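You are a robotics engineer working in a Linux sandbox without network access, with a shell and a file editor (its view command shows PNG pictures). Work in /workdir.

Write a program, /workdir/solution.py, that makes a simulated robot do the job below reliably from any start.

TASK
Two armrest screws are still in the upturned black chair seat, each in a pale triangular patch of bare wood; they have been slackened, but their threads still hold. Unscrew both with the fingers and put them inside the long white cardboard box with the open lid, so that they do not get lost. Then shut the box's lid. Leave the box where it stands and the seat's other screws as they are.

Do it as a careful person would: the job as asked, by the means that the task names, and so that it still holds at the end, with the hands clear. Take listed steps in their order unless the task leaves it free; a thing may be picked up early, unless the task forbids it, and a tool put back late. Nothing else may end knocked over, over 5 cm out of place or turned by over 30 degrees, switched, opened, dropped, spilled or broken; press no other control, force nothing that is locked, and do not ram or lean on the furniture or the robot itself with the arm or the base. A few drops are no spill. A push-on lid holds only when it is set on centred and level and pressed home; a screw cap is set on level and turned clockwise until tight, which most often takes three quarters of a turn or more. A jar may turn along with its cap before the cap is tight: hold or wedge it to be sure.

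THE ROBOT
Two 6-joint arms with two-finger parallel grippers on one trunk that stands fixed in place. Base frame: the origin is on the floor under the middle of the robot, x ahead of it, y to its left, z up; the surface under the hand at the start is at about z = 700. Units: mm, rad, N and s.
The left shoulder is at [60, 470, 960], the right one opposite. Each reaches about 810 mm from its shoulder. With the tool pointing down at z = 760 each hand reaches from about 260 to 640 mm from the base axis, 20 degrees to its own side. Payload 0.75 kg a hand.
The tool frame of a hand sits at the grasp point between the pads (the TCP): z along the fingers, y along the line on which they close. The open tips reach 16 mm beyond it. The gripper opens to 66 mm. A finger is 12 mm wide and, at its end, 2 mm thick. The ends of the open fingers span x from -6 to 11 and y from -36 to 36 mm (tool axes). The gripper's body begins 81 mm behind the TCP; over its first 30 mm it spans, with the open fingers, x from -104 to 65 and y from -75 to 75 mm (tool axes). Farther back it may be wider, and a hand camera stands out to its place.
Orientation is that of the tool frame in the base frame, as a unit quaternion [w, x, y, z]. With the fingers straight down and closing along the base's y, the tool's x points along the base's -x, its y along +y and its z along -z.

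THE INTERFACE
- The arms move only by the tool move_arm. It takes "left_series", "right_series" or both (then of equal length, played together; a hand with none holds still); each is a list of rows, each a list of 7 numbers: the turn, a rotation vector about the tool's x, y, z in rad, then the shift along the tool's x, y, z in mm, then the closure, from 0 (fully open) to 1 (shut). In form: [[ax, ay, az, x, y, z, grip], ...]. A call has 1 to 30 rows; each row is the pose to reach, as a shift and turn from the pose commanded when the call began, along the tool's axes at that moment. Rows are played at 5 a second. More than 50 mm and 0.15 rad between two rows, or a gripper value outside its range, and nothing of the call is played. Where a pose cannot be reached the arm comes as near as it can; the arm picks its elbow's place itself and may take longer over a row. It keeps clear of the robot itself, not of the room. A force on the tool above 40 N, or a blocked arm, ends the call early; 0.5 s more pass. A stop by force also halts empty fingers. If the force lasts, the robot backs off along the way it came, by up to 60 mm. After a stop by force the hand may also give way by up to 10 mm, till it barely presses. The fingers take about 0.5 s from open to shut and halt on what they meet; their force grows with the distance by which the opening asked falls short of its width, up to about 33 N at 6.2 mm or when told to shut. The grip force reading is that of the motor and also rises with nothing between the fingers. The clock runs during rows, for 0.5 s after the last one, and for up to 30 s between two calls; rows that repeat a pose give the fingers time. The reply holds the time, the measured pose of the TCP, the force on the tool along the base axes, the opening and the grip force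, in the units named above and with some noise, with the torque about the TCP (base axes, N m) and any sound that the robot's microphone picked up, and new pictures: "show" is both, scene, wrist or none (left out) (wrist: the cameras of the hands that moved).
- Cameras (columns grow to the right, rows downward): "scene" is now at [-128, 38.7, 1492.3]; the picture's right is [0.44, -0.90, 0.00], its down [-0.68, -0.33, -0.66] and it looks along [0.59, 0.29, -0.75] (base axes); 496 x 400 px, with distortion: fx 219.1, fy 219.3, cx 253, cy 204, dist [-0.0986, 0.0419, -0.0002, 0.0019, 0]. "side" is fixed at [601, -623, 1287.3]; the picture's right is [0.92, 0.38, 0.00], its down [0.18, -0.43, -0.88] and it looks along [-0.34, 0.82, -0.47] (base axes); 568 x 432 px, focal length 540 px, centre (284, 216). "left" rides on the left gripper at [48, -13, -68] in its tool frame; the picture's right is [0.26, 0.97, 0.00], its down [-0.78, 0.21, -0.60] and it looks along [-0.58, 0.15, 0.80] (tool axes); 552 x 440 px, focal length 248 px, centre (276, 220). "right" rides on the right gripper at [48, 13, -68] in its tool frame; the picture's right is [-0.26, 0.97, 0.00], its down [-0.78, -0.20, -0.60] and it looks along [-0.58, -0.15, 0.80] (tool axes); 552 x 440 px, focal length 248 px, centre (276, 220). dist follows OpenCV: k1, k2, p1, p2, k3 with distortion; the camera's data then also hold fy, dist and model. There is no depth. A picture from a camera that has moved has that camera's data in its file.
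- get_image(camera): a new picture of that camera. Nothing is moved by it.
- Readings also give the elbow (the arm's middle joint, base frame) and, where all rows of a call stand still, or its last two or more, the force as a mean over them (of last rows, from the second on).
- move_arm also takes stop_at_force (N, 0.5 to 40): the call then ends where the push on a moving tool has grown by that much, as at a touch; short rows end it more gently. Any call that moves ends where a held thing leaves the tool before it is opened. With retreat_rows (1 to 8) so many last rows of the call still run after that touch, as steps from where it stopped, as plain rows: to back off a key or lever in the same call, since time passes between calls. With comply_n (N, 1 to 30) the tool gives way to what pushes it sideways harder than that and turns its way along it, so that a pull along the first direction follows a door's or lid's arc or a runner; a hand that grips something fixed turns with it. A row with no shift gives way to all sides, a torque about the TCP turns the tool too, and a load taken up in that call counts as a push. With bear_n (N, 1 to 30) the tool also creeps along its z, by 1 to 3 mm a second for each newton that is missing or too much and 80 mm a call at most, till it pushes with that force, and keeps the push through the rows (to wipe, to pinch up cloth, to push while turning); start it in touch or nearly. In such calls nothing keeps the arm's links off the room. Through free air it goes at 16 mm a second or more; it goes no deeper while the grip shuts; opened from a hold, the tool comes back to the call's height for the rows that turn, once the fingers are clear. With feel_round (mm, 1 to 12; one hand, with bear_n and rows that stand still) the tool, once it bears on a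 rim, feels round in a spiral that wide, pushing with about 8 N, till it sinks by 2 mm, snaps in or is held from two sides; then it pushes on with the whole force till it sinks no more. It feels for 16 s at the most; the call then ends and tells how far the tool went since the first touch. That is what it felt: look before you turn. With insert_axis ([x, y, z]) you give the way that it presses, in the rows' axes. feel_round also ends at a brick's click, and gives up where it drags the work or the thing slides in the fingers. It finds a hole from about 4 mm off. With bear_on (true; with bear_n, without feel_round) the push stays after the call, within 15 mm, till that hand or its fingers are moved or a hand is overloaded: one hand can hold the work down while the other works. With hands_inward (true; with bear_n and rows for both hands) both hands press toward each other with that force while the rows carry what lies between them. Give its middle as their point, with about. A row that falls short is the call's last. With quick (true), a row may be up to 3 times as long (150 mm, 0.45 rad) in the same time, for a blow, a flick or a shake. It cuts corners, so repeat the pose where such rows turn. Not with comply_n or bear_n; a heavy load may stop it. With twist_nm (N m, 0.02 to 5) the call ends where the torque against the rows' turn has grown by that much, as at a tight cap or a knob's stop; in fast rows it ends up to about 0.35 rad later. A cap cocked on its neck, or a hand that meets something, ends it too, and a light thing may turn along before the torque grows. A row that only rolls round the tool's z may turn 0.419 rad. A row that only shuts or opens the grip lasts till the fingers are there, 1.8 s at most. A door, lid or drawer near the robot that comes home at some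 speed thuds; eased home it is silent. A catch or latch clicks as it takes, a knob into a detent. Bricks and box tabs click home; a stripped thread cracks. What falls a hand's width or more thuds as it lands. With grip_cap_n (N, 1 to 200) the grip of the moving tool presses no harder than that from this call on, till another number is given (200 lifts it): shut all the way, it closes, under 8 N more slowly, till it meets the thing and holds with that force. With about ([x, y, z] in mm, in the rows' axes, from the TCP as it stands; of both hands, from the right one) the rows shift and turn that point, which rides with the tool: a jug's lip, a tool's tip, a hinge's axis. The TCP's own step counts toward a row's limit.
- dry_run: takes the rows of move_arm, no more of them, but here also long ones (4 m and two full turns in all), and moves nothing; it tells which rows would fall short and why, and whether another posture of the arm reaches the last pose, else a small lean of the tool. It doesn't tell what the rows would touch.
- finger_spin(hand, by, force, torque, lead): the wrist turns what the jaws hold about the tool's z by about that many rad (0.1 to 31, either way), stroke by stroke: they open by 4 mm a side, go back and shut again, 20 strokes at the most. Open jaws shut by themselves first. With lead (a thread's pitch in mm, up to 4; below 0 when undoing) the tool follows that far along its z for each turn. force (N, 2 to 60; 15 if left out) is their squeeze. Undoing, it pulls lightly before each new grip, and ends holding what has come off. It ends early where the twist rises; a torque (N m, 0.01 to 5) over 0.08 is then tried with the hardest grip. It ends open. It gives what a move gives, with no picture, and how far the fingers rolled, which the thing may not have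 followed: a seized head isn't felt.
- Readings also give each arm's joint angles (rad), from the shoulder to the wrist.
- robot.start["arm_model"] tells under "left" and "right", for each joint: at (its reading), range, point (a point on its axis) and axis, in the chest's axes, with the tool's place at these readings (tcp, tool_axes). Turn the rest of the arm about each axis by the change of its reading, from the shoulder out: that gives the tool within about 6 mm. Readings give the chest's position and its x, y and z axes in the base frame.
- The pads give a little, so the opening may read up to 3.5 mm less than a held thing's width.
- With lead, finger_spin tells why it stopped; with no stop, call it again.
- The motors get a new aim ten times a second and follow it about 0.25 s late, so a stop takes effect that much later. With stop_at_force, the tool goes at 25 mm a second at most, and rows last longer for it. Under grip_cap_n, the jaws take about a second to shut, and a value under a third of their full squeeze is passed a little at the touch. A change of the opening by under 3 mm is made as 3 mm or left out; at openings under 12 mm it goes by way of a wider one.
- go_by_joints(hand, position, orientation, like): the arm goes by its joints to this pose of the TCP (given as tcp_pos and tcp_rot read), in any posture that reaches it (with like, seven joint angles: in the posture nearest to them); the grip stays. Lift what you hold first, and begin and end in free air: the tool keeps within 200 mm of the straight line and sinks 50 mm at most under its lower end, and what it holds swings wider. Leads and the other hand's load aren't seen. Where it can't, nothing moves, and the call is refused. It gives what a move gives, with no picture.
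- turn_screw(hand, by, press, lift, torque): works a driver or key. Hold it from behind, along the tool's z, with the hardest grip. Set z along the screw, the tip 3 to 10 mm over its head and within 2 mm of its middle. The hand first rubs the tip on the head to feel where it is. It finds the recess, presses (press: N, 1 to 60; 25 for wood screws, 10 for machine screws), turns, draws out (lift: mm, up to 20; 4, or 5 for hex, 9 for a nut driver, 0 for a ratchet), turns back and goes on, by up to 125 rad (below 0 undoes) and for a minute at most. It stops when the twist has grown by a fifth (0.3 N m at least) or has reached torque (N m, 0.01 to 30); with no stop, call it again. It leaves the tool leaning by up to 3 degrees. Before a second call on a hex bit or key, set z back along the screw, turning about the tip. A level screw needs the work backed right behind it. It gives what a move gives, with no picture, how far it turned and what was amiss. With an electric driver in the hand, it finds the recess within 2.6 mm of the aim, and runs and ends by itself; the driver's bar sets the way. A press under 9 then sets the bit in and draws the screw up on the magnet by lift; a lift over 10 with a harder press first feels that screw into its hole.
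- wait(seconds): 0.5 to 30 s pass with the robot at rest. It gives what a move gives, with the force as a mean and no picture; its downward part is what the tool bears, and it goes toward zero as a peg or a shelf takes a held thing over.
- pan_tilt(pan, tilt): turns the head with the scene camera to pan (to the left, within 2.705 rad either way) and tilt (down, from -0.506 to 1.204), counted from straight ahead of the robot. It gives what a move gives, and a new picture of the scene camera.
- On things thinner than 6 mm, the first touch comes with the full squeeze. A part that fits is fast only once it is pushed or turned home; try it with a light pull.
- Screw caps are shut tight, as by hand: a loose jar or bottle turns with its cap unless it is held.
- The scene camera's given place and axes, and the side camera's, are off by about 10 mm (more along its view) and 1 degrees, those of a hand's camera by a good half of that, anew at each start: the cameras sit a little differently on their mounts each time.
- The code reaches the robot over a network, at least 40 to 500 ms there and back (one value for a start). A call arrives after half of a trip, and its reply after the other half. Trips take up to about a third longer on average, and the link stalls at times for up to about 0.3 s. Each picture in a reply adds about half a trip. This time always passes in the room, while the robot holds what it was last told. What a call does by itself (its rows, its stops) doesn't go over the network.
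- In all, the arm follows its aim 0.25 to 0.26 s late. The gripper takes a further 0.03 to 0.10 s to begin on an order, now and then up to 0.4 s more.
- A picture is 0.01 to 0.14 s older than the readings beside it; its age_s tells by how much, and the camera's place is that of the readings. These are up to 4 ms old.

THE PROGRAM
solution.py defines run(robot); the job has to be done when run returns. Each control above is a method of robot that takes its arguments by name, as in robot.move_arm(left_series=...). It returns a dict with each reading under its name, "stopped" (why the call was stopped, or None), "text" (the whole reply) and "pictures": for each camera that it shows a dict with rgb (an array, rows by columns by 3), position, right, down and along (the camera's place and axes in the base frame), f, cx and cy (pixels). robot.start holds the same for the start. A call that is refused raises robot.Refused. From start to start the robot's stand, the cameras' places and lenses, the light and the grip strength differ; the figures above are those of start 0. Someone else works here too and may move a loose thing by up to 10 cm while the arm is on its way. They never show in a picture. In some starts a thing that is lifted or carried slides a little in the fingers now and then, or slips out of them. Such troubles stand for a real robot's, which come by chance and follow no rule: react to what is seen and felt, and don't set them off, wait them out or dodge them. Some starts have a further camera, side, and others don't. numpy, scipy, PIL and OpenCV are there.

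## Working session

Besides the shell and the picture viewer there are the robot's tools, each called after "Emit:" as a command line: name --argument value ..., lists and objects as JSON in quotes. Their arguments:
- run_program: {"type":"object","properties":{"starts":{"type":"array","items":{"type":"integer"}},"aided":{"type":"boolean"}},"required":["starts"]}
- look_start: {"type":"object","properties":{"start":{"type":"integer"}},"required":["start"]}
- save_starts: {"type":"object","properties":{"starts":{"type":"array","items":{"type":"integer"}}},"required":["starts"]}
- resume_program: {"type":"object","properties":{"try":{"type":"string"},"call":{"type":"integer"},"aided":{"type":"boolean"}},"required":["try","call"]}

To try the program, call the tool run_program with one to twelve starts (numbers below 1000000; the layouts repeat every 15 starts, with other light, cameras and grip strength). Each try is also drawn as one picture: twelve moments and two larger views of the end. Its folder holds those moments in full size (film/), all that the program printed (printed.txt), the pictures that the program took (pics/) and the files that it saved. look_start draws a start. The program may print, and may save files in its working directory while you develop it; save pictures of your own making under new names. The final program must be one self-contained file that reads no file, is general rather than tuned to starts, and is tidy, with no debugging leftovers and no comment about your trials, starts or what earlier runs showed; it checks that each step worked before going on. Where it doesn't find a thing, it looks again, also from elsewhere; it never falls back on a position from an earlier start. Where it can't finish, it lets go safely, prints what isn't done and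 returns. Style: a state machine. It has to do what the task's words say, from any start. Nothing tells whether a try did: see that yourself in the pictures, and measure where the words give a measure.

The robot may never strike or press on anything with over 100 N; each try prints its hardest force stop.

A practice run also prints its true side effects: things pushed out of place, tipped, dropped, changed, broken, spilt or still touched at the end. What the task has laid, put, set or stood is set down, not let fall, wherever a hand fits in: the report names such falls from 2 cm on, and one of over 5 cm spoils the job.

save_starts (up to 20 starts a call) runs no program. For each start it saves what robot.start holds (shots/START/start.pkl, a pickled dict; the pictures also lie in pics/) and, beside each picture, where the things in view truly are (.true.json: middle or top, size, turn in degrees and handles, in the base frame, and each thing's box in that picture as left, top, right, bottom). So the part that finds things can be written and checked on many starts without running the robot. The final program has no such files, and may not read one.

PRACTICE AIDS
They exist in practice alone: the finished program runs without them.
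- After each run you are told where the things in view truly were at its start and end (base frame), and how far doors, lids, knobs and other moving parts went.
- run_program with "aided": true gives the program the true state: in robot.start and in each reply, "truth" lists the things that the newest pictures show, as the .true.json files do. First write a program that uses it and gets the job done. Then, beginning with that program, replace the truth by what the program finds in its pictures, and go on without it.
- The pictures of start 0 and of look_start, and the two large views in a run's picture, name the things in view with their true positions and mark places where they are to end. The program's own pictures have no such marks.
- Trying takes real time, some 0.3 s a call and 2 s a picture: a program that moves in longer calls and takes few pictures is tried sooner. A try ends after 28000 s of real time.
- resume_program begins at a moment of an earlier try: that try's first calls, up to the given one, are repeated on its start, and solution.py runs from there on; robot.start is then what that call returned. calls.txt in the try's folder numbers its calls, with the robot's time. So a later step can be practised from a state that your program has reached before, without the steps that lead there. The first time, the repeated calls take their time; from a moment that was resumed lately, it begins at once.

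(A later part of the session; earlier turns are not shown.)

```bash
cd /workdir && cat src/10_base* src/20_fingers* src/30_cross* src/35_patch*
```

```text
"""Unscrew the two armrest screws by hand, lay them in the white box and shut its lid."""
import copy
import itertools
from collections import Counter, namedtuple

import cv2
import numpy as np
from scipy.ndimage import gaussian_filter, map_coordinates
from scipy.optimize import least_squares
from scipy.spatial.transform import Rotation

UP = np.array([0.0, 0.0, 1.0])
DOWN = np.diag([-1.0, 1.0, -1.0])  # fingers down, closing along the base's y
TIP = 16.0                         # fingertips beyond the TCP
FULL_OPEN = 66.0
TABLE = 700.0
SCREW_LENGTH = 20.0


def turn(vector):
    return Rotation.from_rotvec(vector).as_matrix()


def turn_of(matrix):
    return Rotation.from_matrix(matrix).as_rotvec()


def unit(vector):
    return vector / np.linalg.norm(vector, axis=-1, keepdims=True)


def wrap(angle, period=2 * np.pi):
    return (angle + period / 2) % period - period / 2


def sample(image, pixels):
    """Values of a one-channel image at pixel coordinates (pixel middles at 0.5)."""
    rows_cols = pixels.reshape(-1, 2).T[::-1] - 0.5
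    return map_coordinates(image, rows_cols, order=1, mode="nearest").reshape(pixels.shape[:-1])


class Camera:
    """A picture with the place and axes (columns: right, down, along) it was taken from."""

    def __init__(self, picture, position=None, axes=None):
        self.picture = picture
        self.rgb = np.asarray(picture["rgb"])
        self.position = np.array(picture["position"], float) if position is None else position
        self.axes = np.array([picture[k] for k in ("right", "down", "along")], float).T if axes is None else axes
        self.focal = np.array([picture["f"], picture.get("fy") or picture["f"]])
        self.centre = np.array([picture["cx"], picture["cy"]])
        self.dist = picture.get("dist")
        self.clear = np.ones(self.rgb.shape[:2], np.uint8)  # 0 where the fingers hide the room
        self.pivot = self.position                          # the point that errors of its axes turn about

    def project(self, points):
        local = (points - self.position) @ self.axes
        xy = local[..., :2] / np.maximum(local[..., 2:], 1e-3)
        if self.dist is not None:
            k1, k2, p1, p2, k3 = self.dist
            x, y = xy[..., 0], xy[..., 1]
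            r2 = x * x + y * y
            radial = 1 + r2 * (k1 + r2 * (k2 + r2 * k3))
            xy = np.stack([x * radial + 2 * p1 * x * y + p2 * (r2 + 2 * x * x),
                           y * radial + 2 * p2 * x * y + p1 * (r2 + 2 * y * y)], -1)
        return xy * self.focal + self.centre

    def rays(self, pixels):
        xy = (np.asarray(pixels, float) - self.centre) / self.focal
        if self.dist is not None:
            flat = cv2.undistortPoints(xy.reshape(-1, 1, 2), np.eye(3), np.array(self.dist, float))
            xy = flat.reshape(xy.shape)
        return unit(np.concatenate([xy, np.ones_like(xy[..., :1])], -1) @ self.axes.T)

    def on_level(self, pixels, z):
        rays = self.rays(pixels)
        return self.position + rays * ((z - self.position[2]) / np.minimum(rays[..., 2:], -1e-3))

    def sees(self, pixels, margin=2):
        size = np.array(self.rgb.shape[1::-1])
        inside = np.all((pixels > margin) & (pixels < size - margin), axis=-1)
        return inside & (sample(self.clear, pixels) > 0)

    def leaned(self, lean):
        """The same picture, with the camera turned about its pivot."""
        other, matrix = copy.copy(self), turn(lean)
        other.position, other.axes = self.pivot + matrix @ (self.position - self.pivot), matrix @ self.axes
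        return other

    def grey(self, blur=0.6):
        return gaussian_filter(self.rgb.astype(np.float32).mean(2), blur)


class Plan:
    """A level square of the room, as a grid on which pictures are laid out from above."""

    def __init__(self, middle, reach, step):
        self.middle, self.step = np.array(middle, float), step
        self.half = int(round(reach / step))
        index = np.arange(2 * self.half + 1)
        self.grid = self.point(np.stack(np.meshgrid(index, index), -1))

    def point(self, cells):
        xy = (np.asarray(cells, float) - self.half) * self.step
        return self.middle + np.concatenate([xy, np.zeros_like(xy[..., :1])], -1)

    def distance(self, point):
        return np.linalg.norm((self.grid - point)[..., :2], axis=-1)

    def strongest(self, image):
        return self.grid.reshape(-1, 3)[image.argmax()]

    def blur(self, image, width):
        return cv2.GaussianBlur(image.astype(np.float32), (0, 0), width / self.step)

    def disc(self, across):
        return cv2.getStructuringElement(cv2.MORPH_ELLIPSE, (int(across / self.step) | 1,) * 2)

    def lay(self, camera, image):
        pixels = np.clip(camera.project(self.grid), -50, 5000).astype(np.float32) - 0.5
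        return cv2.remap(image, pixels[..., 0], pixels[..., 1], cv2.INTER_LINEAR)


# ---------------------------------------------------------------- the hand camera's mount

# Outline of a fingertip as the hand camera sees it (tool x, distance from the pad's face, tool z).
FINGER_OUTLINES = {-1: [[13.9, 14.8, -14], [7.9, 1.8, TIP], [7.9, 0, TIP], [-2.1, 0, TIP], [-13.1, 3.0, -14]],
                   1: [[14.0, 14.1, -14], [7.8, 1.4, TIP], [7.8, 0, TIP], [-2.0, 0, TIP], [-13.3, 3.2, -14]]}


def finger_outline(width):
    """Points on both fingers' outlines in the tool frame, the way each runs there, and its side."""
    points, ways, sides = [], [], []
    for side, outline in FINGER_OUTLINES.items():
        corners = np.array(outline)
        corners[:, 1] = side * (corners[:, 1] + width / 2)
        for k, count, first, last in ((0, 14, 0.0, 0.94), (2, 5, 0.2, 0.8), (3, 14, 0.06, 1.0)):
            way = corners[k + 1] - corners[k]
            points += [corners[k] + t * way for t in np.linspace(first, last, count)]
            ways += [unit(way)] * count
            sides += [side] * count
    return np.array(points), np.array(ways), np.array(sides)


def clear_of_fingers(camera, width):
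    """Mask of what the fingers and a screw between them leave free, for a camera placed in the tool frame."""
    mask = np.ones(camera.rgb.shape[:2], np.uint8)
    for side, outline in FINGER_OUTLINES.items():
        corners = np.array(outline)
        corners[:, 1] = side * (corners[:, 1] + width / 2)
        pixels = camera.project(corners)
        pixels[0], pixels[4] = pixels[1] + 9 * (pixels[0] - pixels[1]), pixels[3] + 9 * (pixels[4] - pixels[3])
        cv2.fillPoly(mask, [pixels.round().astype(np.int32)], 0)
    if width < 16:
        for z, radius in ((7, 26), (16, 20), (26, 16)):
            cv2.circle(mask, camera.project(np.array([0.0, 0.0, z])).astype(int), radius, 0, -1)
    return cv2.erode(mask, np.ones((9, 9), np.uint8))


def edge_normals(camera, points, ways):
    """Pixels of points on straight edges, and the edges' normals in the picture."""
    pixels = camera.project(points)
    along = unit(camera.project(points + 0.5 * ways) - pixels)
    return pixels, np.stack([along[..., 1], -along[..., 0]], -1)


def snap_to_edge(grey, pixels, normals, reach, signed=True):
    """The strongest step (to brighter, if signed) along each normal, and its strength."""
    steps = np.arange(-reach - 2, reach + 2.01, 0.25)
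    values = sample(grey, pixels[:, None] + steps[None, :, None] * normals[:, None])
    rise = values[:, 8:] - values[:, :-8]
    rise = rise if signed else abs(rise)
    best = rise[:, 4:-4].argmax(1) + 4
    near = np.take_along_axis(rise, best[:, None] + np.arange(-4, 5), 1)
    weight = np.clip(near - 0.4 * near[:, 4:5], 0, None) + 1e-6
    offset = steps[4:-4][best] + (weight * np.arange(-4, 5) * 0.25).sum(1) / weight.sum(1)
    return pixels + offset[:, None] * normals, near[:, 4]


def fit_mount(shots, position, axes):
    """The camera's true place and axes in the tool frame, from (picture, opening) pairs that
    show the dark fingers before something bright. None if the fingers aren't made out."""
    shifts = np.stack(np.meshgrid(*[np.arange(-27, 27.1, 1.5)] * 3), -1).reshape(-1, 3)
    score, data = 0, []
    for picture, width in shots:
        camera = Camera(picture, position, axes)
        grey = camera.grey()
        points, ways, sides = finger_outline(width)
        near = points[:, 2] > 4
        outward = (edge_normals(camera, points, ways)[1] * -sides[:, None])[near]
        pixels = camera.project(points[near][None] - shifts[:, None])
        score = score + (sample(grey, pixels + 4 * outward) - sample(grey, pixels - 4 * outward)).sum(1)
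        data.append((picture, grey, points, ways, sides))

    def placed(picture, x):
        return Camera(picture, position + x[:3], turn(x[3:]) @ axes)

    x = np.r_[shifts[score.argmax()], 0, 0, 0]
    for reach in (9, 5, 3, 2):
        seen = []
        for picture, grey, points, ways, sides in data:
            pixels, normals = edge_normals(placed(picture, x), points, ways)
            edges, strength = snap_to_edge(grey, pixels, normals * -sides[:, None], reach)
            good = strength > 20
            seen.append((picture, points[good], ways[good], edges[good]))

        def misfit(x):
            parts = []
            for picture, points, ways, edges in seen:
                pixels, normals = edge_normals(placed(picture, x), points, ways)
                parts.append(((edges - pixels) * normals).sum(1) / 0.3)
            return np.concatenate(parts + [x[:3] / 20, x[3:] / 0.008])

        fit = least_squares(misfit, x, loss="soft_l1", x_scale=[1, 1, 1, 0.01, 0.01, 0.01])
        x = fit.x
    agreeing = (abs(fit.fun[:-6]) < 2).sum() / sum(len(d[2]) for d in data)
    return (position + x[:3], turn(x[3:]) @ axes) if agreeing > 0.55 else None


def find_cross(camera, near, reach):
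    """The dark cross of a screw head within reach of a point, looked for on that point's level.
    Returns its pixel, its angle (of period 90 degrees) and its contrast."""
    plan = Plan(near, reach + 5, 0.25)
    image = np.log(plan.lay(camera, camera.grey(0.3)) + 12)
    image = cv2.GaussianBlur(image, (0, 0), 1.0)
    rim = int(5 / plan.step)
    size = image.shape[0] - 2 * rim

    def shifted(radius, angle):
        x, y = rim + np.array([np.cos(angle), np.sin(angle)]) * radius / plan.step
        return cv2.warpAffine(image, np.array([[1, 0, x], [0, 1, y]]), (size, size),
                              flags=cv2.INTER_LINEAR | cv2.WARP_INVERSE_MAP)

    angles = np.arange(12) * np.pi / 24
    strict, smooth = [], []
    for angle in angles:
        quarters = angle + np.arange(4) * np.pi / 2
        arms = np.array([(shifted(1.0, a) + shifted(1.9, a)) / 2 for a in quarters])
        gaps = np.array([(shifted(2.4, a + np.pi / 4) + shifted(3.3, a + np.pi / 4)) / 2 for a in quarters])
        beside = np.minimum(gaps, np.roll(gaps, 1, 0))
        strict.append(np.minimum((beside - arms).min(0), gaps.min(0) - shifted(0, 0)))
        smooth.append(gaps.mean(0) - arms.mean(0))
    score = np.array(strict) + 0.3 * np.minimum(smooth, 2 * np.array(strict))
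    k, row, col = np.unravel_index(score.argmax(), score.shape)
    rows, cols = slice(max(row - 3, 0), row + 4), slice(max(col - 3, 0), col + 4)
    local = np.array(smooth)[:, rows, cols]
    weight = np.clip(local - 0.85 * local.max(), 0, None) + 1e-9
    index = np.mgrid[rows.start:rows.start + local.shape[1], cols.start:cols.start + local.shape[2]]
    row_col = (index * weight.sum(0)).sum((1, 2)) / weight.sum()
    angle = np.angle((weight.sum((1, 2)) * np.exp(4j * angles)).sum()) / 4
    return camera.project(plan.point(row_col[::-1] + rim)), angle, float(strict[k][row, col])




def locate(sightings, guess):
    """The point that (camera, pixel) sightings meet in, and the lean that the cameras have in common."""
    def misfit(x):
        errors = [camera.leaned([x[3], x[4], 0]).project(x[:3]) - pixel for camera, pixel in sightings]
        return np.r_[np.ravel(errors), x[3:] / 0.03]

    fit = least_squares(misfit, np.r_[guess, 0, 0], loss="soft_l1", f_scale=2, x_scale=[1, 1, 1, 0.01, 0.01])
    return fit.x[:3], np.r_[fit.x[3:], 0], abs(fit.fun[:-2]).max()


# ---------------------------------------------------------------- seeing the seat's bare patches

Patch = namedtuple("Patch", "place area strength")


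def tan_map(camera, plan):
    """How much small spots on the plan stand out as bare wood from a dark ground."""
    colours = plan.lay(camera, camera.rgb.astype(np.float32))
    disc = plan.disc(48)
    ground = cv2.blur(cv2.morphologyEx(plan.blur(colours, 3), cv2.MORPH_OPEN, disc), (len(disc) // 4 | 1,) * 2) + 8
    relative = (colours + 8) / ground
    return np.clip(relative[..., 0] - relative[..., 2], 0, None) * (plan.lay(camera, camera.clear) > 0)


def find_patches(camera, plan):
    """The islands of bare wood in the dark cloth."""
    tan = tan_map(camera, plan)
    smooth = plan.blur(tan, 7)
    grey = plan.blur(plan.lay(camera, camera.grey()), 3)
    peaks = (smooth >= cv2.dilate(smooth, np.ones((int(30 / plan.step) | 1,) * 2))) & (smooth > 0.1)
    angles = np.arange(24) * np.pi / 12
    ring = np.stack([np.cos(angles), np.sin(angles)], -1) * 29 / plan.step
    patches = []
    for row, col in np.argwhere(peaks):
        cell = np.array([col, row], float)
        around = sample(grey, cell + 0.5 + ring)
        if np.sort(sample(smooth, cell + 0.5 + ring))[-2] > 0.4 * smooth[row, col] \
                or np.sort(around)[-4] > 1.5 * np.median(around) + 8 or not camera.sees(camera.project(plan.point(cell))):
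            continue
        near = plan.distance(plan.point(cell)) < 21
        weight = np.clip(tan[near] / np.quantile(tan[near], 0.98), 0, 1)
        weight[weight < 0.3] = 0
        patches.append(Patch(weight @ plan.grid[near] / weight.sum(), weight.sum() * plan.step ** 2, smooth[row, col]))
    return patches


def patch_level(cameras, head):
    """The height at which the pictures agree on the outline of the patch round a screw."""
    warmth = [(camera.rgb[..., 0].astype(np.float32) - camera.rgb[..., 2]) for camera in cameras]
    levels, misfits = head[2] - np.arange(0, 32, 0.5), []
    for level in levels:
        plan = Plan(np.r_[head[:2], level], 20, 0.8)
        laid = np.array([plan.lay(camera, image) for camera, image in zip(cameras, warmth)])
        laid = (laid - laid.mean((1, 2), keepdims=True)) / (laid.std((1, 2), keepdims=True) + 1e-3)
        misfits.append(laid.std(0).mean())
    return levels[np.argmin(misfits)]
```

```bash
cd /workdir && cat src/40_box* src/50_fallen* src/60_hand* src/70_room*
```

```text
# ---------------------------------------------------------------- seeing the box

class Box:
    """The box by the middle of its rim, its heading and its lid's angle.
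    In its own axes x runs along it and y toward the hinge."""
    LENGTH, WIDTH, HEIGHT, LID, FLOOR = 250.0, 115.0, 84.0, 118.0, 4.0
    SHUT, OPEN = 0.0, np.radians(150)  # the two angles at which the lid rests

    def __init__(self, values):
        self.values = np.array(values, float)
        self.middle, self.heading, self.angle = self.values[:3], self.values[3], self.values[4]
        self.axes = turn(UP * self.heading)
        self.floor = self.middle[2] - self.HEIGHT + self.FLOOR

    def place(self, local):
        return self.middle + np.asarray(local, float) @ self.axes.T

    def local(self, points):
        return (points - self.middle) @ self.axes

    def on_lid(self, along, radius, angle):
        return self.place([along, self.WIDTH / 2 - radius * np.cos(angle), radius * np.sin(angle)])

    def faces(self):
        """Corners of the rim, the foot and the lid."""
        rim = self.place(np.array([[1, 1, 0], [1, -1, 0], [-1, -1, 0], [-1, 1, 0]]) * [self.LENGTH, self.WIDTH, 0] / 2)
        lid = [self.on_lid(end * self.LENGTH / 2, radius, self.angle)
               for end, radius in ((1, 0), (1, self.LID), (-1, self.LID), (-1, 0))]
        return rim, rim - UP * self.HEIGHT, np.array(lid)

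    def top(self):
        return self.faces()[2][:, 2].max()

    def holds(self, points, margin=0.0):
        return np.all(abs(self.local(points)[..., :2]) < np.array([self.LENGTH, self.WIDTH]) / 2 - margin, axis=-1)


def box_mask(camera, box, shrink=1):
    """The box as the camera would see it: 2 on its opening and its lid, 1 on its outer walls."""
    rim, foot, lid = (np.clip(camera.project(face) / shrink - 0.5, -3000, 3000) for face in box.faces())
    mask = np.zeros(camera.clear[::shrink, ::shrink].shape, np.uint8)
    for corners, value in ((np.vstack([rim, foot]), 1), (rim, 2), (lid, 2)):
        cv2.fillConvexPoly(mask, cv2.convexHull((corners * 8).astype(np.int32)), value, shift=3)
    return mask


def whiteness(camera, region):
    """From 0 (wood and darker things) to 1 (the white of the card), within a region of the picture."""
    blue = gaussian_filter(camera.rgb[..., 2].astype(np.float32), 0.8)
    white = np.sort(blue[region])[-min(300, region.sum())]
    return np.clip((blue / max(white, 60) - 0.45) / 0.15, 0, 1) * region


def match_box(camera, near, reach, headings, angles):
    """The box whose faces best cover a white thing within reach of a point, and how well (0 to 1)."""
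    shrink = 2
    rows, cols = np.indices(camera.clear.shape) + 0.5
    level = camera.on_level(np.stack([cols, rows], -1), near[2])
    region = (np.linalg.norm(level - near, axis=-1) < reach) & (camera.clear > 0)
    if not region.any():
        return None, 0.0
    white, seen, level = (a[::shrink, ::shrink] for a in (whiteness(camera, region), camera.clear > 0, level))
    _, labels, stats, _ = cv2.connectedComponentsWithStats((white > 0.5).astype(np.uint8))
    best = (0.0, None)
    for label in 1 + np.argsort(-stats[1:, cv2.CC_STAT_AREA])[:3]:
        if stats[label, cv2.CC_STAT_AREA] < 150:
            continue
        middle = np.median(level[labels == label], axis=0)
        mine = white * (np.linalg.norm(level - middle, axis=-1) < 1.1 * Box.LENGTH)

        def overlap(values):
            mask = box_mask(camera, Box(values), shrink)
            face = (mask == 2) & seen
            return mine[face].sum() / (face.sum() + mine[mask == 0].sum() + 1)

        def centred(values):
            face = (box_mask(camera, Box(values), shrink) == 2) & seen
            return values + np.r_[middle - np.median(level[face], axis=0), 0, 0] if face.any() else values

        starts = [centred(np.r_[middle, heading, angle]) for heading in headings for angle in angles]
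        for values in sorted(starts, key=overlap)[-6:]:
            best = max(best, climb(overlap, values, np.array([24, 24, 0, 0.15, 0])), key=lambda result: result[0])
    return (Box(best[1]), best[0]) if best[0] > 0 else (None, 0.0)


def climb(score, values, steps):
    """Pattern search for the highest score."""
    best = score(values)
    for share in (1, 1 / 2, 1 / 4, 1 / 8, 1 / 16):
        moves = [sign * share * move for move in np.diag(steps)[steps > 0] for sign in (1, -1)]
        for _ in range(8):
            value, move = max(((score(values + move), move) for move in moves), key=lambda trial: trial[0])
            if value <= best:
                break
            best, values = value, values + move
    return best, values


def box_edges(box):
    """Points along the edges of the rim and the lid, and the way each edge runs."""
    rim, _, lid = box.faces()
    ends = [(face[k], face[(k + 1) % 4]) for face in (rim, lid) for k in range(4)]
    shares = np.linspace(0.04, 0.96, 20)[:, None]
    return (np.concatenate([a + shares * (b - a) for a, b in ends]),
            np.concatenate([np.tile(unit(b - a), (len(shares), 1)) for a, b in ends]))


def fit_box(camera, box):
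    """Fits the outline of the box's white faces to the picture's edges. Since the box stands level, this also
    tells how the camera leans. Returns the box and that lean, or None if the outline does not agree."""
    blue = gaussian_filter(camera.rgb[..., 2].astype(np.float32), 0.6)
    x = np.r_[box.values, 0, 0]
    expected = np.r_[x[:2], TABLE + Box.HEIGHT, x[3:]]
    spread = np.array([80, 80, 3, 0.2, 0.003, 0.03, 0.03])
    for reach in (20, 14, 8, 4, 2.5):
        view = camera.leaned([x[5], x[6], 0])
        pixels, normals = edge_normals(view, *box_edges(Box(x[:5])))
        shape = (box_mask(view, Box(x[:5])) == 2).astype(np.float32)
        inward = sample(shape, pixels + 2.5 * normals) - sample(shape, pixels - 2.5 * normals)
        outline = np.flatnonzero((abs(inward) > 0.7) & view.sees(pixels, 5))
        if len(outline) < 20:
            return None
        edges, strength = snap_to_edge(blue, pixels[outline], (normals * np.sign(inward)[:, None])[outline], reach)
        good = (strength > 12) & view.sees(edges)
        used, edges = outline[good], edges[good]

        def misfit(x):
            points, ways = box_edges(Box(x[:5]))
            pixels, normals = edge_normals(camera.leaned([x[5], x[6], 0]), points[used], ways[used])
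            return np.r_[((edges - pixels) * normals).sum(1) / 1.5, (x - expected) / spread]

        fit = least_squares(misfit, x, loss="soft_l1", x_scale=spread / 10)
        x = fit.x
    agreeing = abs(fit.fun[:-7]) < 1.2
    slopes = fit.jac[np.r_[agreeing, [True] * 7]]
    doubt = np.sqrt(np.diag(np.linalg.inv(slopes.T @ slopes)))
    if agreeing.sum() < 0.85 * len(outline) or doubt[:2].max() > 6 or abs(x[2] - expected[2]) > 12 \
            or np.hypot(*x[5:]) > 0.13:
        return None
    return Box(np.r_[x[:4], box.angle]), np.r_[x[5:], 0]


def see_box(camera, known, angles):
    """The box in a hand camera's picture, where it was last seen or else nearby, and the camera's lean."""
    def guesses():
        yield from (Box(np.r_[known.values[:4], angle]) for angle in angles)
        for angle in angles:
            yield match_box(camera, known.middle, 400, known.heading + np.array([-0.25, 0, 0.25]), [angle])[0]

    for guess in filter(None, guesses()):
        fit = fit_box(camera, guess)
        if fit and box_overlap(camera.leaned(fit[1]), fit[0]) > 0.8:
            return fit
    return None


def box_overlap(camera, box):
    """How well the box covers the white in its neighbourhood, from 0 to 1."""
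    mask = box_mask(camera, box)
    region = (cv2.dilate(mask, np.ones((61, 61), np.uint8)) > 0) & (camera.clear > 0)
    white, face = whiteness(camera, region), (mask == 2) & region
    return white[face].sum() / (face.sum() + white[mask == 0].sum() + 1)


def spot_in_box(camera, box, known):
    """A small dark thing on the box's floor other than the known ones (all in the box's axes), or None."""
    plan = Plan(np.r_[box.middle[:2], box.floor + 8], Box.LENGTH / 2 + 15, 0.8)
    grey = plan.lay(camera, camera.grey(0.5)) + 10
    backgrounds = []  # closing along lines keeps the creases of the card and fills in what is small
    for angle in box.heading + np.arange(12) * np.pi / 12:
        end = np.round(21 * np.array([np.cos(angle), np.sin(angle)])).astype(int)
        line = cv2.line(np.zeros((43, 43), np.uint8), 21 - end, 21 + end, 1)
        backgrounds.append(cv2.morphologyEx(grey, cv2.MORPH_CLOSE, line))
    darker = 1 - grey / np.min(backgrounds, axis=0)
    through_rim = camera.on_level(camera.project(plan.grid), box.middle[2])
    corner = np.all(abs(box.local(plan.grid)[..., :2]) > np.array([Box.LENGTH, Box.WIDTH]) / 2 - 20, axis=-1)
    searched = box.holds(plan.grid, -3) & box.holds(through_rim, 1) & ~corner & (plan.lay(camera, camera.clear) > 0)
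    for place in known:
        searched &= plan.distance(box.place(place)) > 13
    crisp = np.clip(2.5 * cv2.morphologyEx(darker, cv2.MORPH_GRADIENT, plan.disc(4)), 0, 1)  # unlike a shadow
    strength = plan.blur(np.clip(darker - 0.1, 0, 0.4) * crisp * searched, 4)
    say('spot strength', round(strength.max(), 3))
    if strength.max() < 0.036:
        return None
    near = plan.distance(plan.strongest(strength)) < 20
    return box.local(np.average(plan.grid[near], axis=0, weights=strength[near]))


# ---------------------------------------------------------------- seeing a screw that has fallen on the seat

Fallen = namedtuple("Fallen", "head heading")
HEAD_MIDDLE = SCREW_LENGTH - 2.5  # from the foot


def silhouette(camera, plan, foot, way):
    """The cells of the plan that a screw would hide."""
    side = unit(np.cross(way, [0.3, 0.8, 0.5]))
    circle = turn(np.arange(12)[:, None] * np.pi / 6 * way) @ side
    mask = np.zeros(plan.grid.shape[:2], np.uint8)
    for part in (((0, 3.0), (16, 3.0)), ((16, 6.5), (18, 5.5), (SCREW_LENGTH, 2.0))):
        points = np.concatenate([foot + length * way + radius * circle for length, radius in part])
        cells = (camera.on_level(camera.project(points), plan.middle[2]) - plan.middle)[:, :2] / plan.step + plan.half
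        cv2.fillConvexPoly(mask, cv2.convexHull((cells * 8).astype(np.int32)), 1, shift=3)
    return mask.astype(np.float32)


def lay_cloth(camera, plan, box):
    """The logarithm of the colours on the plan, and where these belong to the seat's dark cloth or lie on it."""
    colours = np.log(plan.blur(plan.lay(camera, camera.rgb), 0.7) + 15)
    free = camera.clear * (cv2.dilate(box_mask(camera, box), np.ones((21, 21))) == 0)
    seen = cv2.erode(plan.lay(camera, free), plan.disc(4)) > 0
    middle = seen & (plan.distance(plan.middle) < 70)
    if not middle.any():
        return colours, middle
    tint = plan.blur(colours, 2) - np.median(colours[middle], axis=0)
    cloth = seen & (abs(tint[..., 0] - tint[..., 2]) < 0.12) & (tint.mean(2) < 0.7)
    cloth = cv2.morphologyEx(cv2.erode(cloth.astype(np.uint8), plan.disc(8)), cv2.MORPH_CLOSE, plan.disc(56))
    return colours, seen & (cloth > 0)


def changes_on_cloth(earlier, now, plan, box, hole):
    """What a picture shows on the cloth that none of the earlier ones did, and where they can tell.
    In these the screw still stands in its hole; hole is the top of its head there."""
    def detail(colours, cloth):
        return np.clip(colours - plan.blur(colours, 4), -0.3, 0.3) * cv2.erode(cloth * np.float32(1), plan.disc(8))[..., None]

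    new, new_cloth = lay_cloth(now, plan, box)
    least, rim = np.full_like(new, np.inf), int(12 / plan.step)
    for camera in earlier:
        old, old_cloth = lay_cloth(camera, plan, box)
        old_cloth &= cv2.dilate(silhouette(camera, plan, hole - UP * SCREW_LENGTH, UP), plan.disc(5)) == 0
        match = cv2.matchTemplate(detail(old, old_cloth), detail(new, new_cloth)[rim:-rim, rim:-rim], cv2.TM_CCORR)
        shift = rim - np.array(np.unravel_index(match.argmax(), match.shape))
        old, both = np.roll(old, shift, (0, 1)), np.roll(old_cloth, shift, (0, 1)) & new_cloth
        if not both.any():
            continue
        light = np.where(both[..., None], new - old, np.median((new - old)[both], axis=0))
        old = old + cv2.medianBlur(np.uint8(np.clip(128 + 100 * light, 0, 255)), len(plan.disc(45))) / np.float32(100) - 1.28
        change = new - np.clip(new, cv2.erode(old, plan.disc(4)), cv2.dilate(old, plan.disc(4)))
        smaller = both & (abs(change).max(2) < abs(least).max(2))
        least[smaller] = change[smaller]
    return np.nan_to_num(least, posinf=0), np.isfinite(least[..., 0])


def find_fallen(earlier, now, plan, box, hole, searched):
    """The screw that a picture shows on the cloth and the earlier ones did not, or None."""
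    change, seen = changes_on_cloth(earlier, now, plan, box, hole)
    searched = searched & seen
    crisp = cv2.morphologyEx(change, cv2.MORPH_GRADIENT, plan.disc(2)).max(2)
    brighter = change.max(2) * (plan.distance(hole) > 14)  # round the hole, the screw's own shadow has gone
    unlike_shadow = np.maximum.reduce([brighter / 0.1, abs(change[..., 0] - change[..., 2]) / 0.1, crisp / 0.3])
    strength = plan.blur(np.clip(2 * unlike_shadow - 0.8, 0, 1) * searched, 4)
    overhead = np.linalg.norm((now.pivot - hole)[:2]) < 35
    strength[plan.distance(hole) < 20] *= 1.7 * overhead   # a part of it is masked there, and slant views mislead
    say('fallen strength', round(strength.max(), 3))
    if strength.max() < 0.54:
        return None
    evidence = ((np.clip(unlike_shadow, 0, 1) - 0.4) * searched).astype(np.float32)
    return fit_fallen(now, plan, evidence, plan.strongest(strength), hole)


def fit_fallen(camera, plan, evidence, near, hole):
    """The screw that best covers the evidence: standing, with its cross in view, or lying, maybe with its foot in the hole."""
    def cover(foot, way):
        return cv2.filter2D(evidence, -1, silhouette(camera, Plan(near, 26, plan.step), foot, way))

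    best, fallen = -np.inf, None
    for heading in np.arange(24) * np.pi / 12:
        way = turn(UP * heading) @ unit(np.array([1, 0, 0.25]))
        foot = near + UP * 2.5 - way * [1, 1, 0] * SCREW_LENGTH / 2
        score = cover(foot, way) + 30 * (plan.distance(hole + near - foot) < 3) - 1e3 * (plan.distance(near) > 14)
        if score.max() > best:
            best, fallen = score.max(), Fallen(foot + HEAD_MIDDLE * way + plan.strongest(score) - near, heading)
    top = near[2] + SCREW_LENGTH
    pixel, _, contrast = find_cross(camera, camera.on_level(camera.project(near), top), 7)
    foot = camera.on_level(pixel, top) - UP * SCREW_LENGTH
    standing = cover(foot, UP).flat[plan.distance(near).argmin()]
    say('fallen score', round(best), round(contrast, 2), round(standing))
    return Fallen(foot + HEAD_MIDDLE * UP, 0.0) if contrast * standing > 0.4 * best else fallen


# ---------------------------------------------------------------- moving a hand

class Trouble(Exception):
    """A step did not work out."""


class Hand:
    """One arm. Poses are in the frame of its readings; aim is the pose last commanded."""
    WRIST = 200.0                          # from the TCP back to the wrist
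    EASY_STRETCH, FULL_STRETCH = 578, 595  # from the shoulder to the wrist

    def __init__(self, robot, side):
        self.robot, self.side, self.reply = robot, side, robot.start
        self.shoulder = np.array([60.0, 470.0 if side == "left" else -470.0, 960.0])
        self.aim, self.aim_axes = self.position, self.axes
        self.closure = 0.0
        self.lean = np.zeros(3)  # turn from the tool's axes as read to its true ones
        camera = Camera(robot.start["pictures"][side])
        self.mount = (self.axes.T @ (camera.position - self.position), self.axes.T @ camera.axes)

    def reading(self, name):
        return self.reply[f"{self.side}_{name}"]

    @property
    def position(self):
        return np.array(self.reading("tcp_pos"), float)

    @property
    def axes(self):
        w, x, y, z = self.reading("tcp_rot")
        return Rotation.from_quat([x, y, z, w]).as_matrix()

    @property
    def width(self):
        return self.reading("grip_width")

    @property
    def wrist(self):
        return self.reading("joint angles")[-1]

    def holds(self):
        return self.closure == 1 and self.width > 1.5

    def stretch(self, position, axes):
        return np.linalg.norm(position - self.WRIST * axes[..., 2] - self.shoulder, axis=-1)

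    def axes_for(self, position, true_axes):
        """Axes to command so that the tool truly has these, swung outward as far as the reach asks for."""
        axes = turn(-self.lean) @ true_axes
        outward = np.cross(unit((position - self.shoulder) * [1, 1, 0]), UP)
        swings = turn(np.arange(0, 0.7, 0.01)[:, None] * outward) @ axes
        return swings[np.argmin(np.maximum(self.stretch(position, swings), self.EASY_STRETCH))]

    def send(self, rows, **options):
        """Plays rows of (turn, shift) from the aim."""
        series = [[*map(float, w), *map(float, d), self.closure] for w, d in rows]
        self.reply = self.robot.move_arm(**{f"{self.side}_series": series}, **options)
        w, d = rows[-1]
        self.aim, self.aim_axes = self.aim + self.aim_axes @ d, self.aim_axes @ turn(w)
        astray = np.linalg.norm(self.aim - self.position) > 35 or np.linalg.norm(turn_of(self.aim_axes.T @ self.axes)) > 0.25
        if self.reply["stopped"] or astray:
            self.aim, self.aim_axes = self.position, self.axes
            raise Trouble(self.reply["stopped"] or "the hand fell short of its aim")

    def play(self, poses, **options):
        if self.stretch(*poses[-1]) > max(self.FULL_STRETCH, self.stretch(self.aim, self.aim_axes) + 10):
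            raise Trouble("out of reach")
        for k in range(0, len(poses), 30):
            self.send([(turn_of(self.aim_axes.T @ axes), self.aim_axes.T @ (position - self.aim))
                       for position, axes in poses[k:k + 30]], **options)

    def move(self, position=None, axes=None, step=25.0, rest=1, **options):
        """A straight move, step mm to a row."""
        shift = np.zeros(3) if position is None else position - self.aim
        twist = np.zeros(3) if axes is None else turn_of(self.aim_axes.T @ axes)
        count = int(max(1, np.ceil(np.linalg.norm(shift) / step), np.ceil(np.linalg.norm(twist) / 0.12)))
        shares = list(np.arange(1, count + 1) / count) + [1.0] * rest
        self.play([(self.aim + t * shift, self.aim_axes @ turn(t * twist)) for t in shares], **options)

    def go(self, position, true_axes=None, **options):
        """A straight move to a pose whose axes are meant truly; they stay as they are if none are given."""
        true_axes = turn(self.lean) @ self.aim_axes if true_axes is None else true_axes
        self.move(position, self.axes_for(position, true_axes), **options)

    def wind_for(self, position, axes):
        """Rolls the wrist ahead of a move that would otherwise turn it the wrong way round."""
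        reach, closing = position - self.shoulder, axes[:, 1]
        wrist = wrap(np.arctan2(-closing[0], closing[1]) - np.arctan2(reach[1], reach[0]))
        if abs(self.wrist - wrist) > 1.3:
            self.roll(self.wrist - wrist)

    def travel(self, position, true_axes, height):
        """Up to a safe height, across, and down."""
        height = max(height, position[2])
        if np.linalg.norm((position - self.aim)[:2]) > 25 or true_axes[:, 1] @ self.aim_axes[:, 1] < 0.5:
            if self.aim[2] < height - 3:
                self.go(np.r_[self.aim[:2], height], rest=0)
            self.wind_for(position, true_axes)
            self.go(np.r_[position[:2], height], true_axes)
        self.go(position, true_axes, step=20, rest=2)

    def settle(self, within=1.0, tries=4):
        """Overcomes the joints' friction by briefly aiming as far past the aim as the hand is short."""
        goal, goal_axes = self.aim, self.aim_axes
        for attempt in range(tries):
            short = np.clip(goal - self.position, -9, 9)
            if np.linalg.norm(short) < within:
                break
            lean = turn(np.clip(turn_of(goal_axes @ self.axes.T), -0.03, 0.03))
            lasting = 0.5 * short if attempt else 0.0
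            self.play([(goal + short, lean @ goal_axes)] * 3 + [(goal + lasting, goal_axes)])
            self.aim = goal

    def roll(self, angle, rate=0.3):
        """Turns about the fingers' axis alone, clockwise as seen from the wrist, rate rad to a row."""
        count = int(max(1, np.ceil(abs(angle) / rate)))
        shares = list(np.arange(1, count + 1) / count) + [1.0]
        self.send([(np.array([0, 0, t * angle]), np.zeros(3)) for t in shares])

    def open_to(self, width, rows=3, **options):
        self.closure = float(np.clip(1 - width / FULL_OPEN, 0, 1))
        self.move(rest=rows - 1, **options)

    def look(self):
        """A picture from the hand at rest, placed by the readings, the camera's mount and the lean."""
        self.move(rest=0, show="wrist")
        picture = self.reply["pictures"][self.side]
        camera = Camera(picture, self.position + self.axes @ self.mount[0], self.axes @ self.mount[1])
        camera.pivot, camera.clear = self.position, clear_of_fingers(Camera(picture, *self.mount), self.width)
        return camera.leaned(self.lean)


# ---------------------------------------------------------------- room for the hand in the box

def hand_outline(width):
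    """Points on the outside of the fingers, the camera and the gripper's body, in the tool frame."""
    fingers = [[x * reach, side * (width / 2 + thickness), z]
               for z, reach, thickness in ((TIP, 8, 2), (-14, 14, 15), (-35, 18, 21), (-55, 22, 26), (-75, 25, 31))
               for x in (-1, 1) for side in (-1, 1)]
    rail = [[x, y, -81] for x in (-40, 40) for y in (-75, 75)]
    ends = [[x, y, -81] for x in (-104, 65) for y in (-30, 30)]
    return np.array(fingers + rail + ends + [[58, -13, -56]], float)


def clearance(box, position, axes, width):
    """How far the hand stays from the box's walls, its rim and its open lid."""
    x, y, z = box.local(position + hand_outline(width) @ axes.T).T
    from_walls = np.minimum(Box.LENGTH / 2 - abs(x), Box.WIDTH / 2 - abs(y))
    from_lid = (Box.WIDTH / 2 - y) * np.sin(box.angle) - z * np.cos(box.angle)
    return np.maximum(from_walls, np.minimum(z, from_lid)).min()


def clearance_behind(box, position, axes, width):
    """How far a hand that works on the seat stays from the edge of the open lid."""
    beyond = box.local(position + hand_outline(width) @ axes.T) - box.local(box.on_lid(0, Box.LID, box.angle))
    return beyond[:, 1:].max(1).min()
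```

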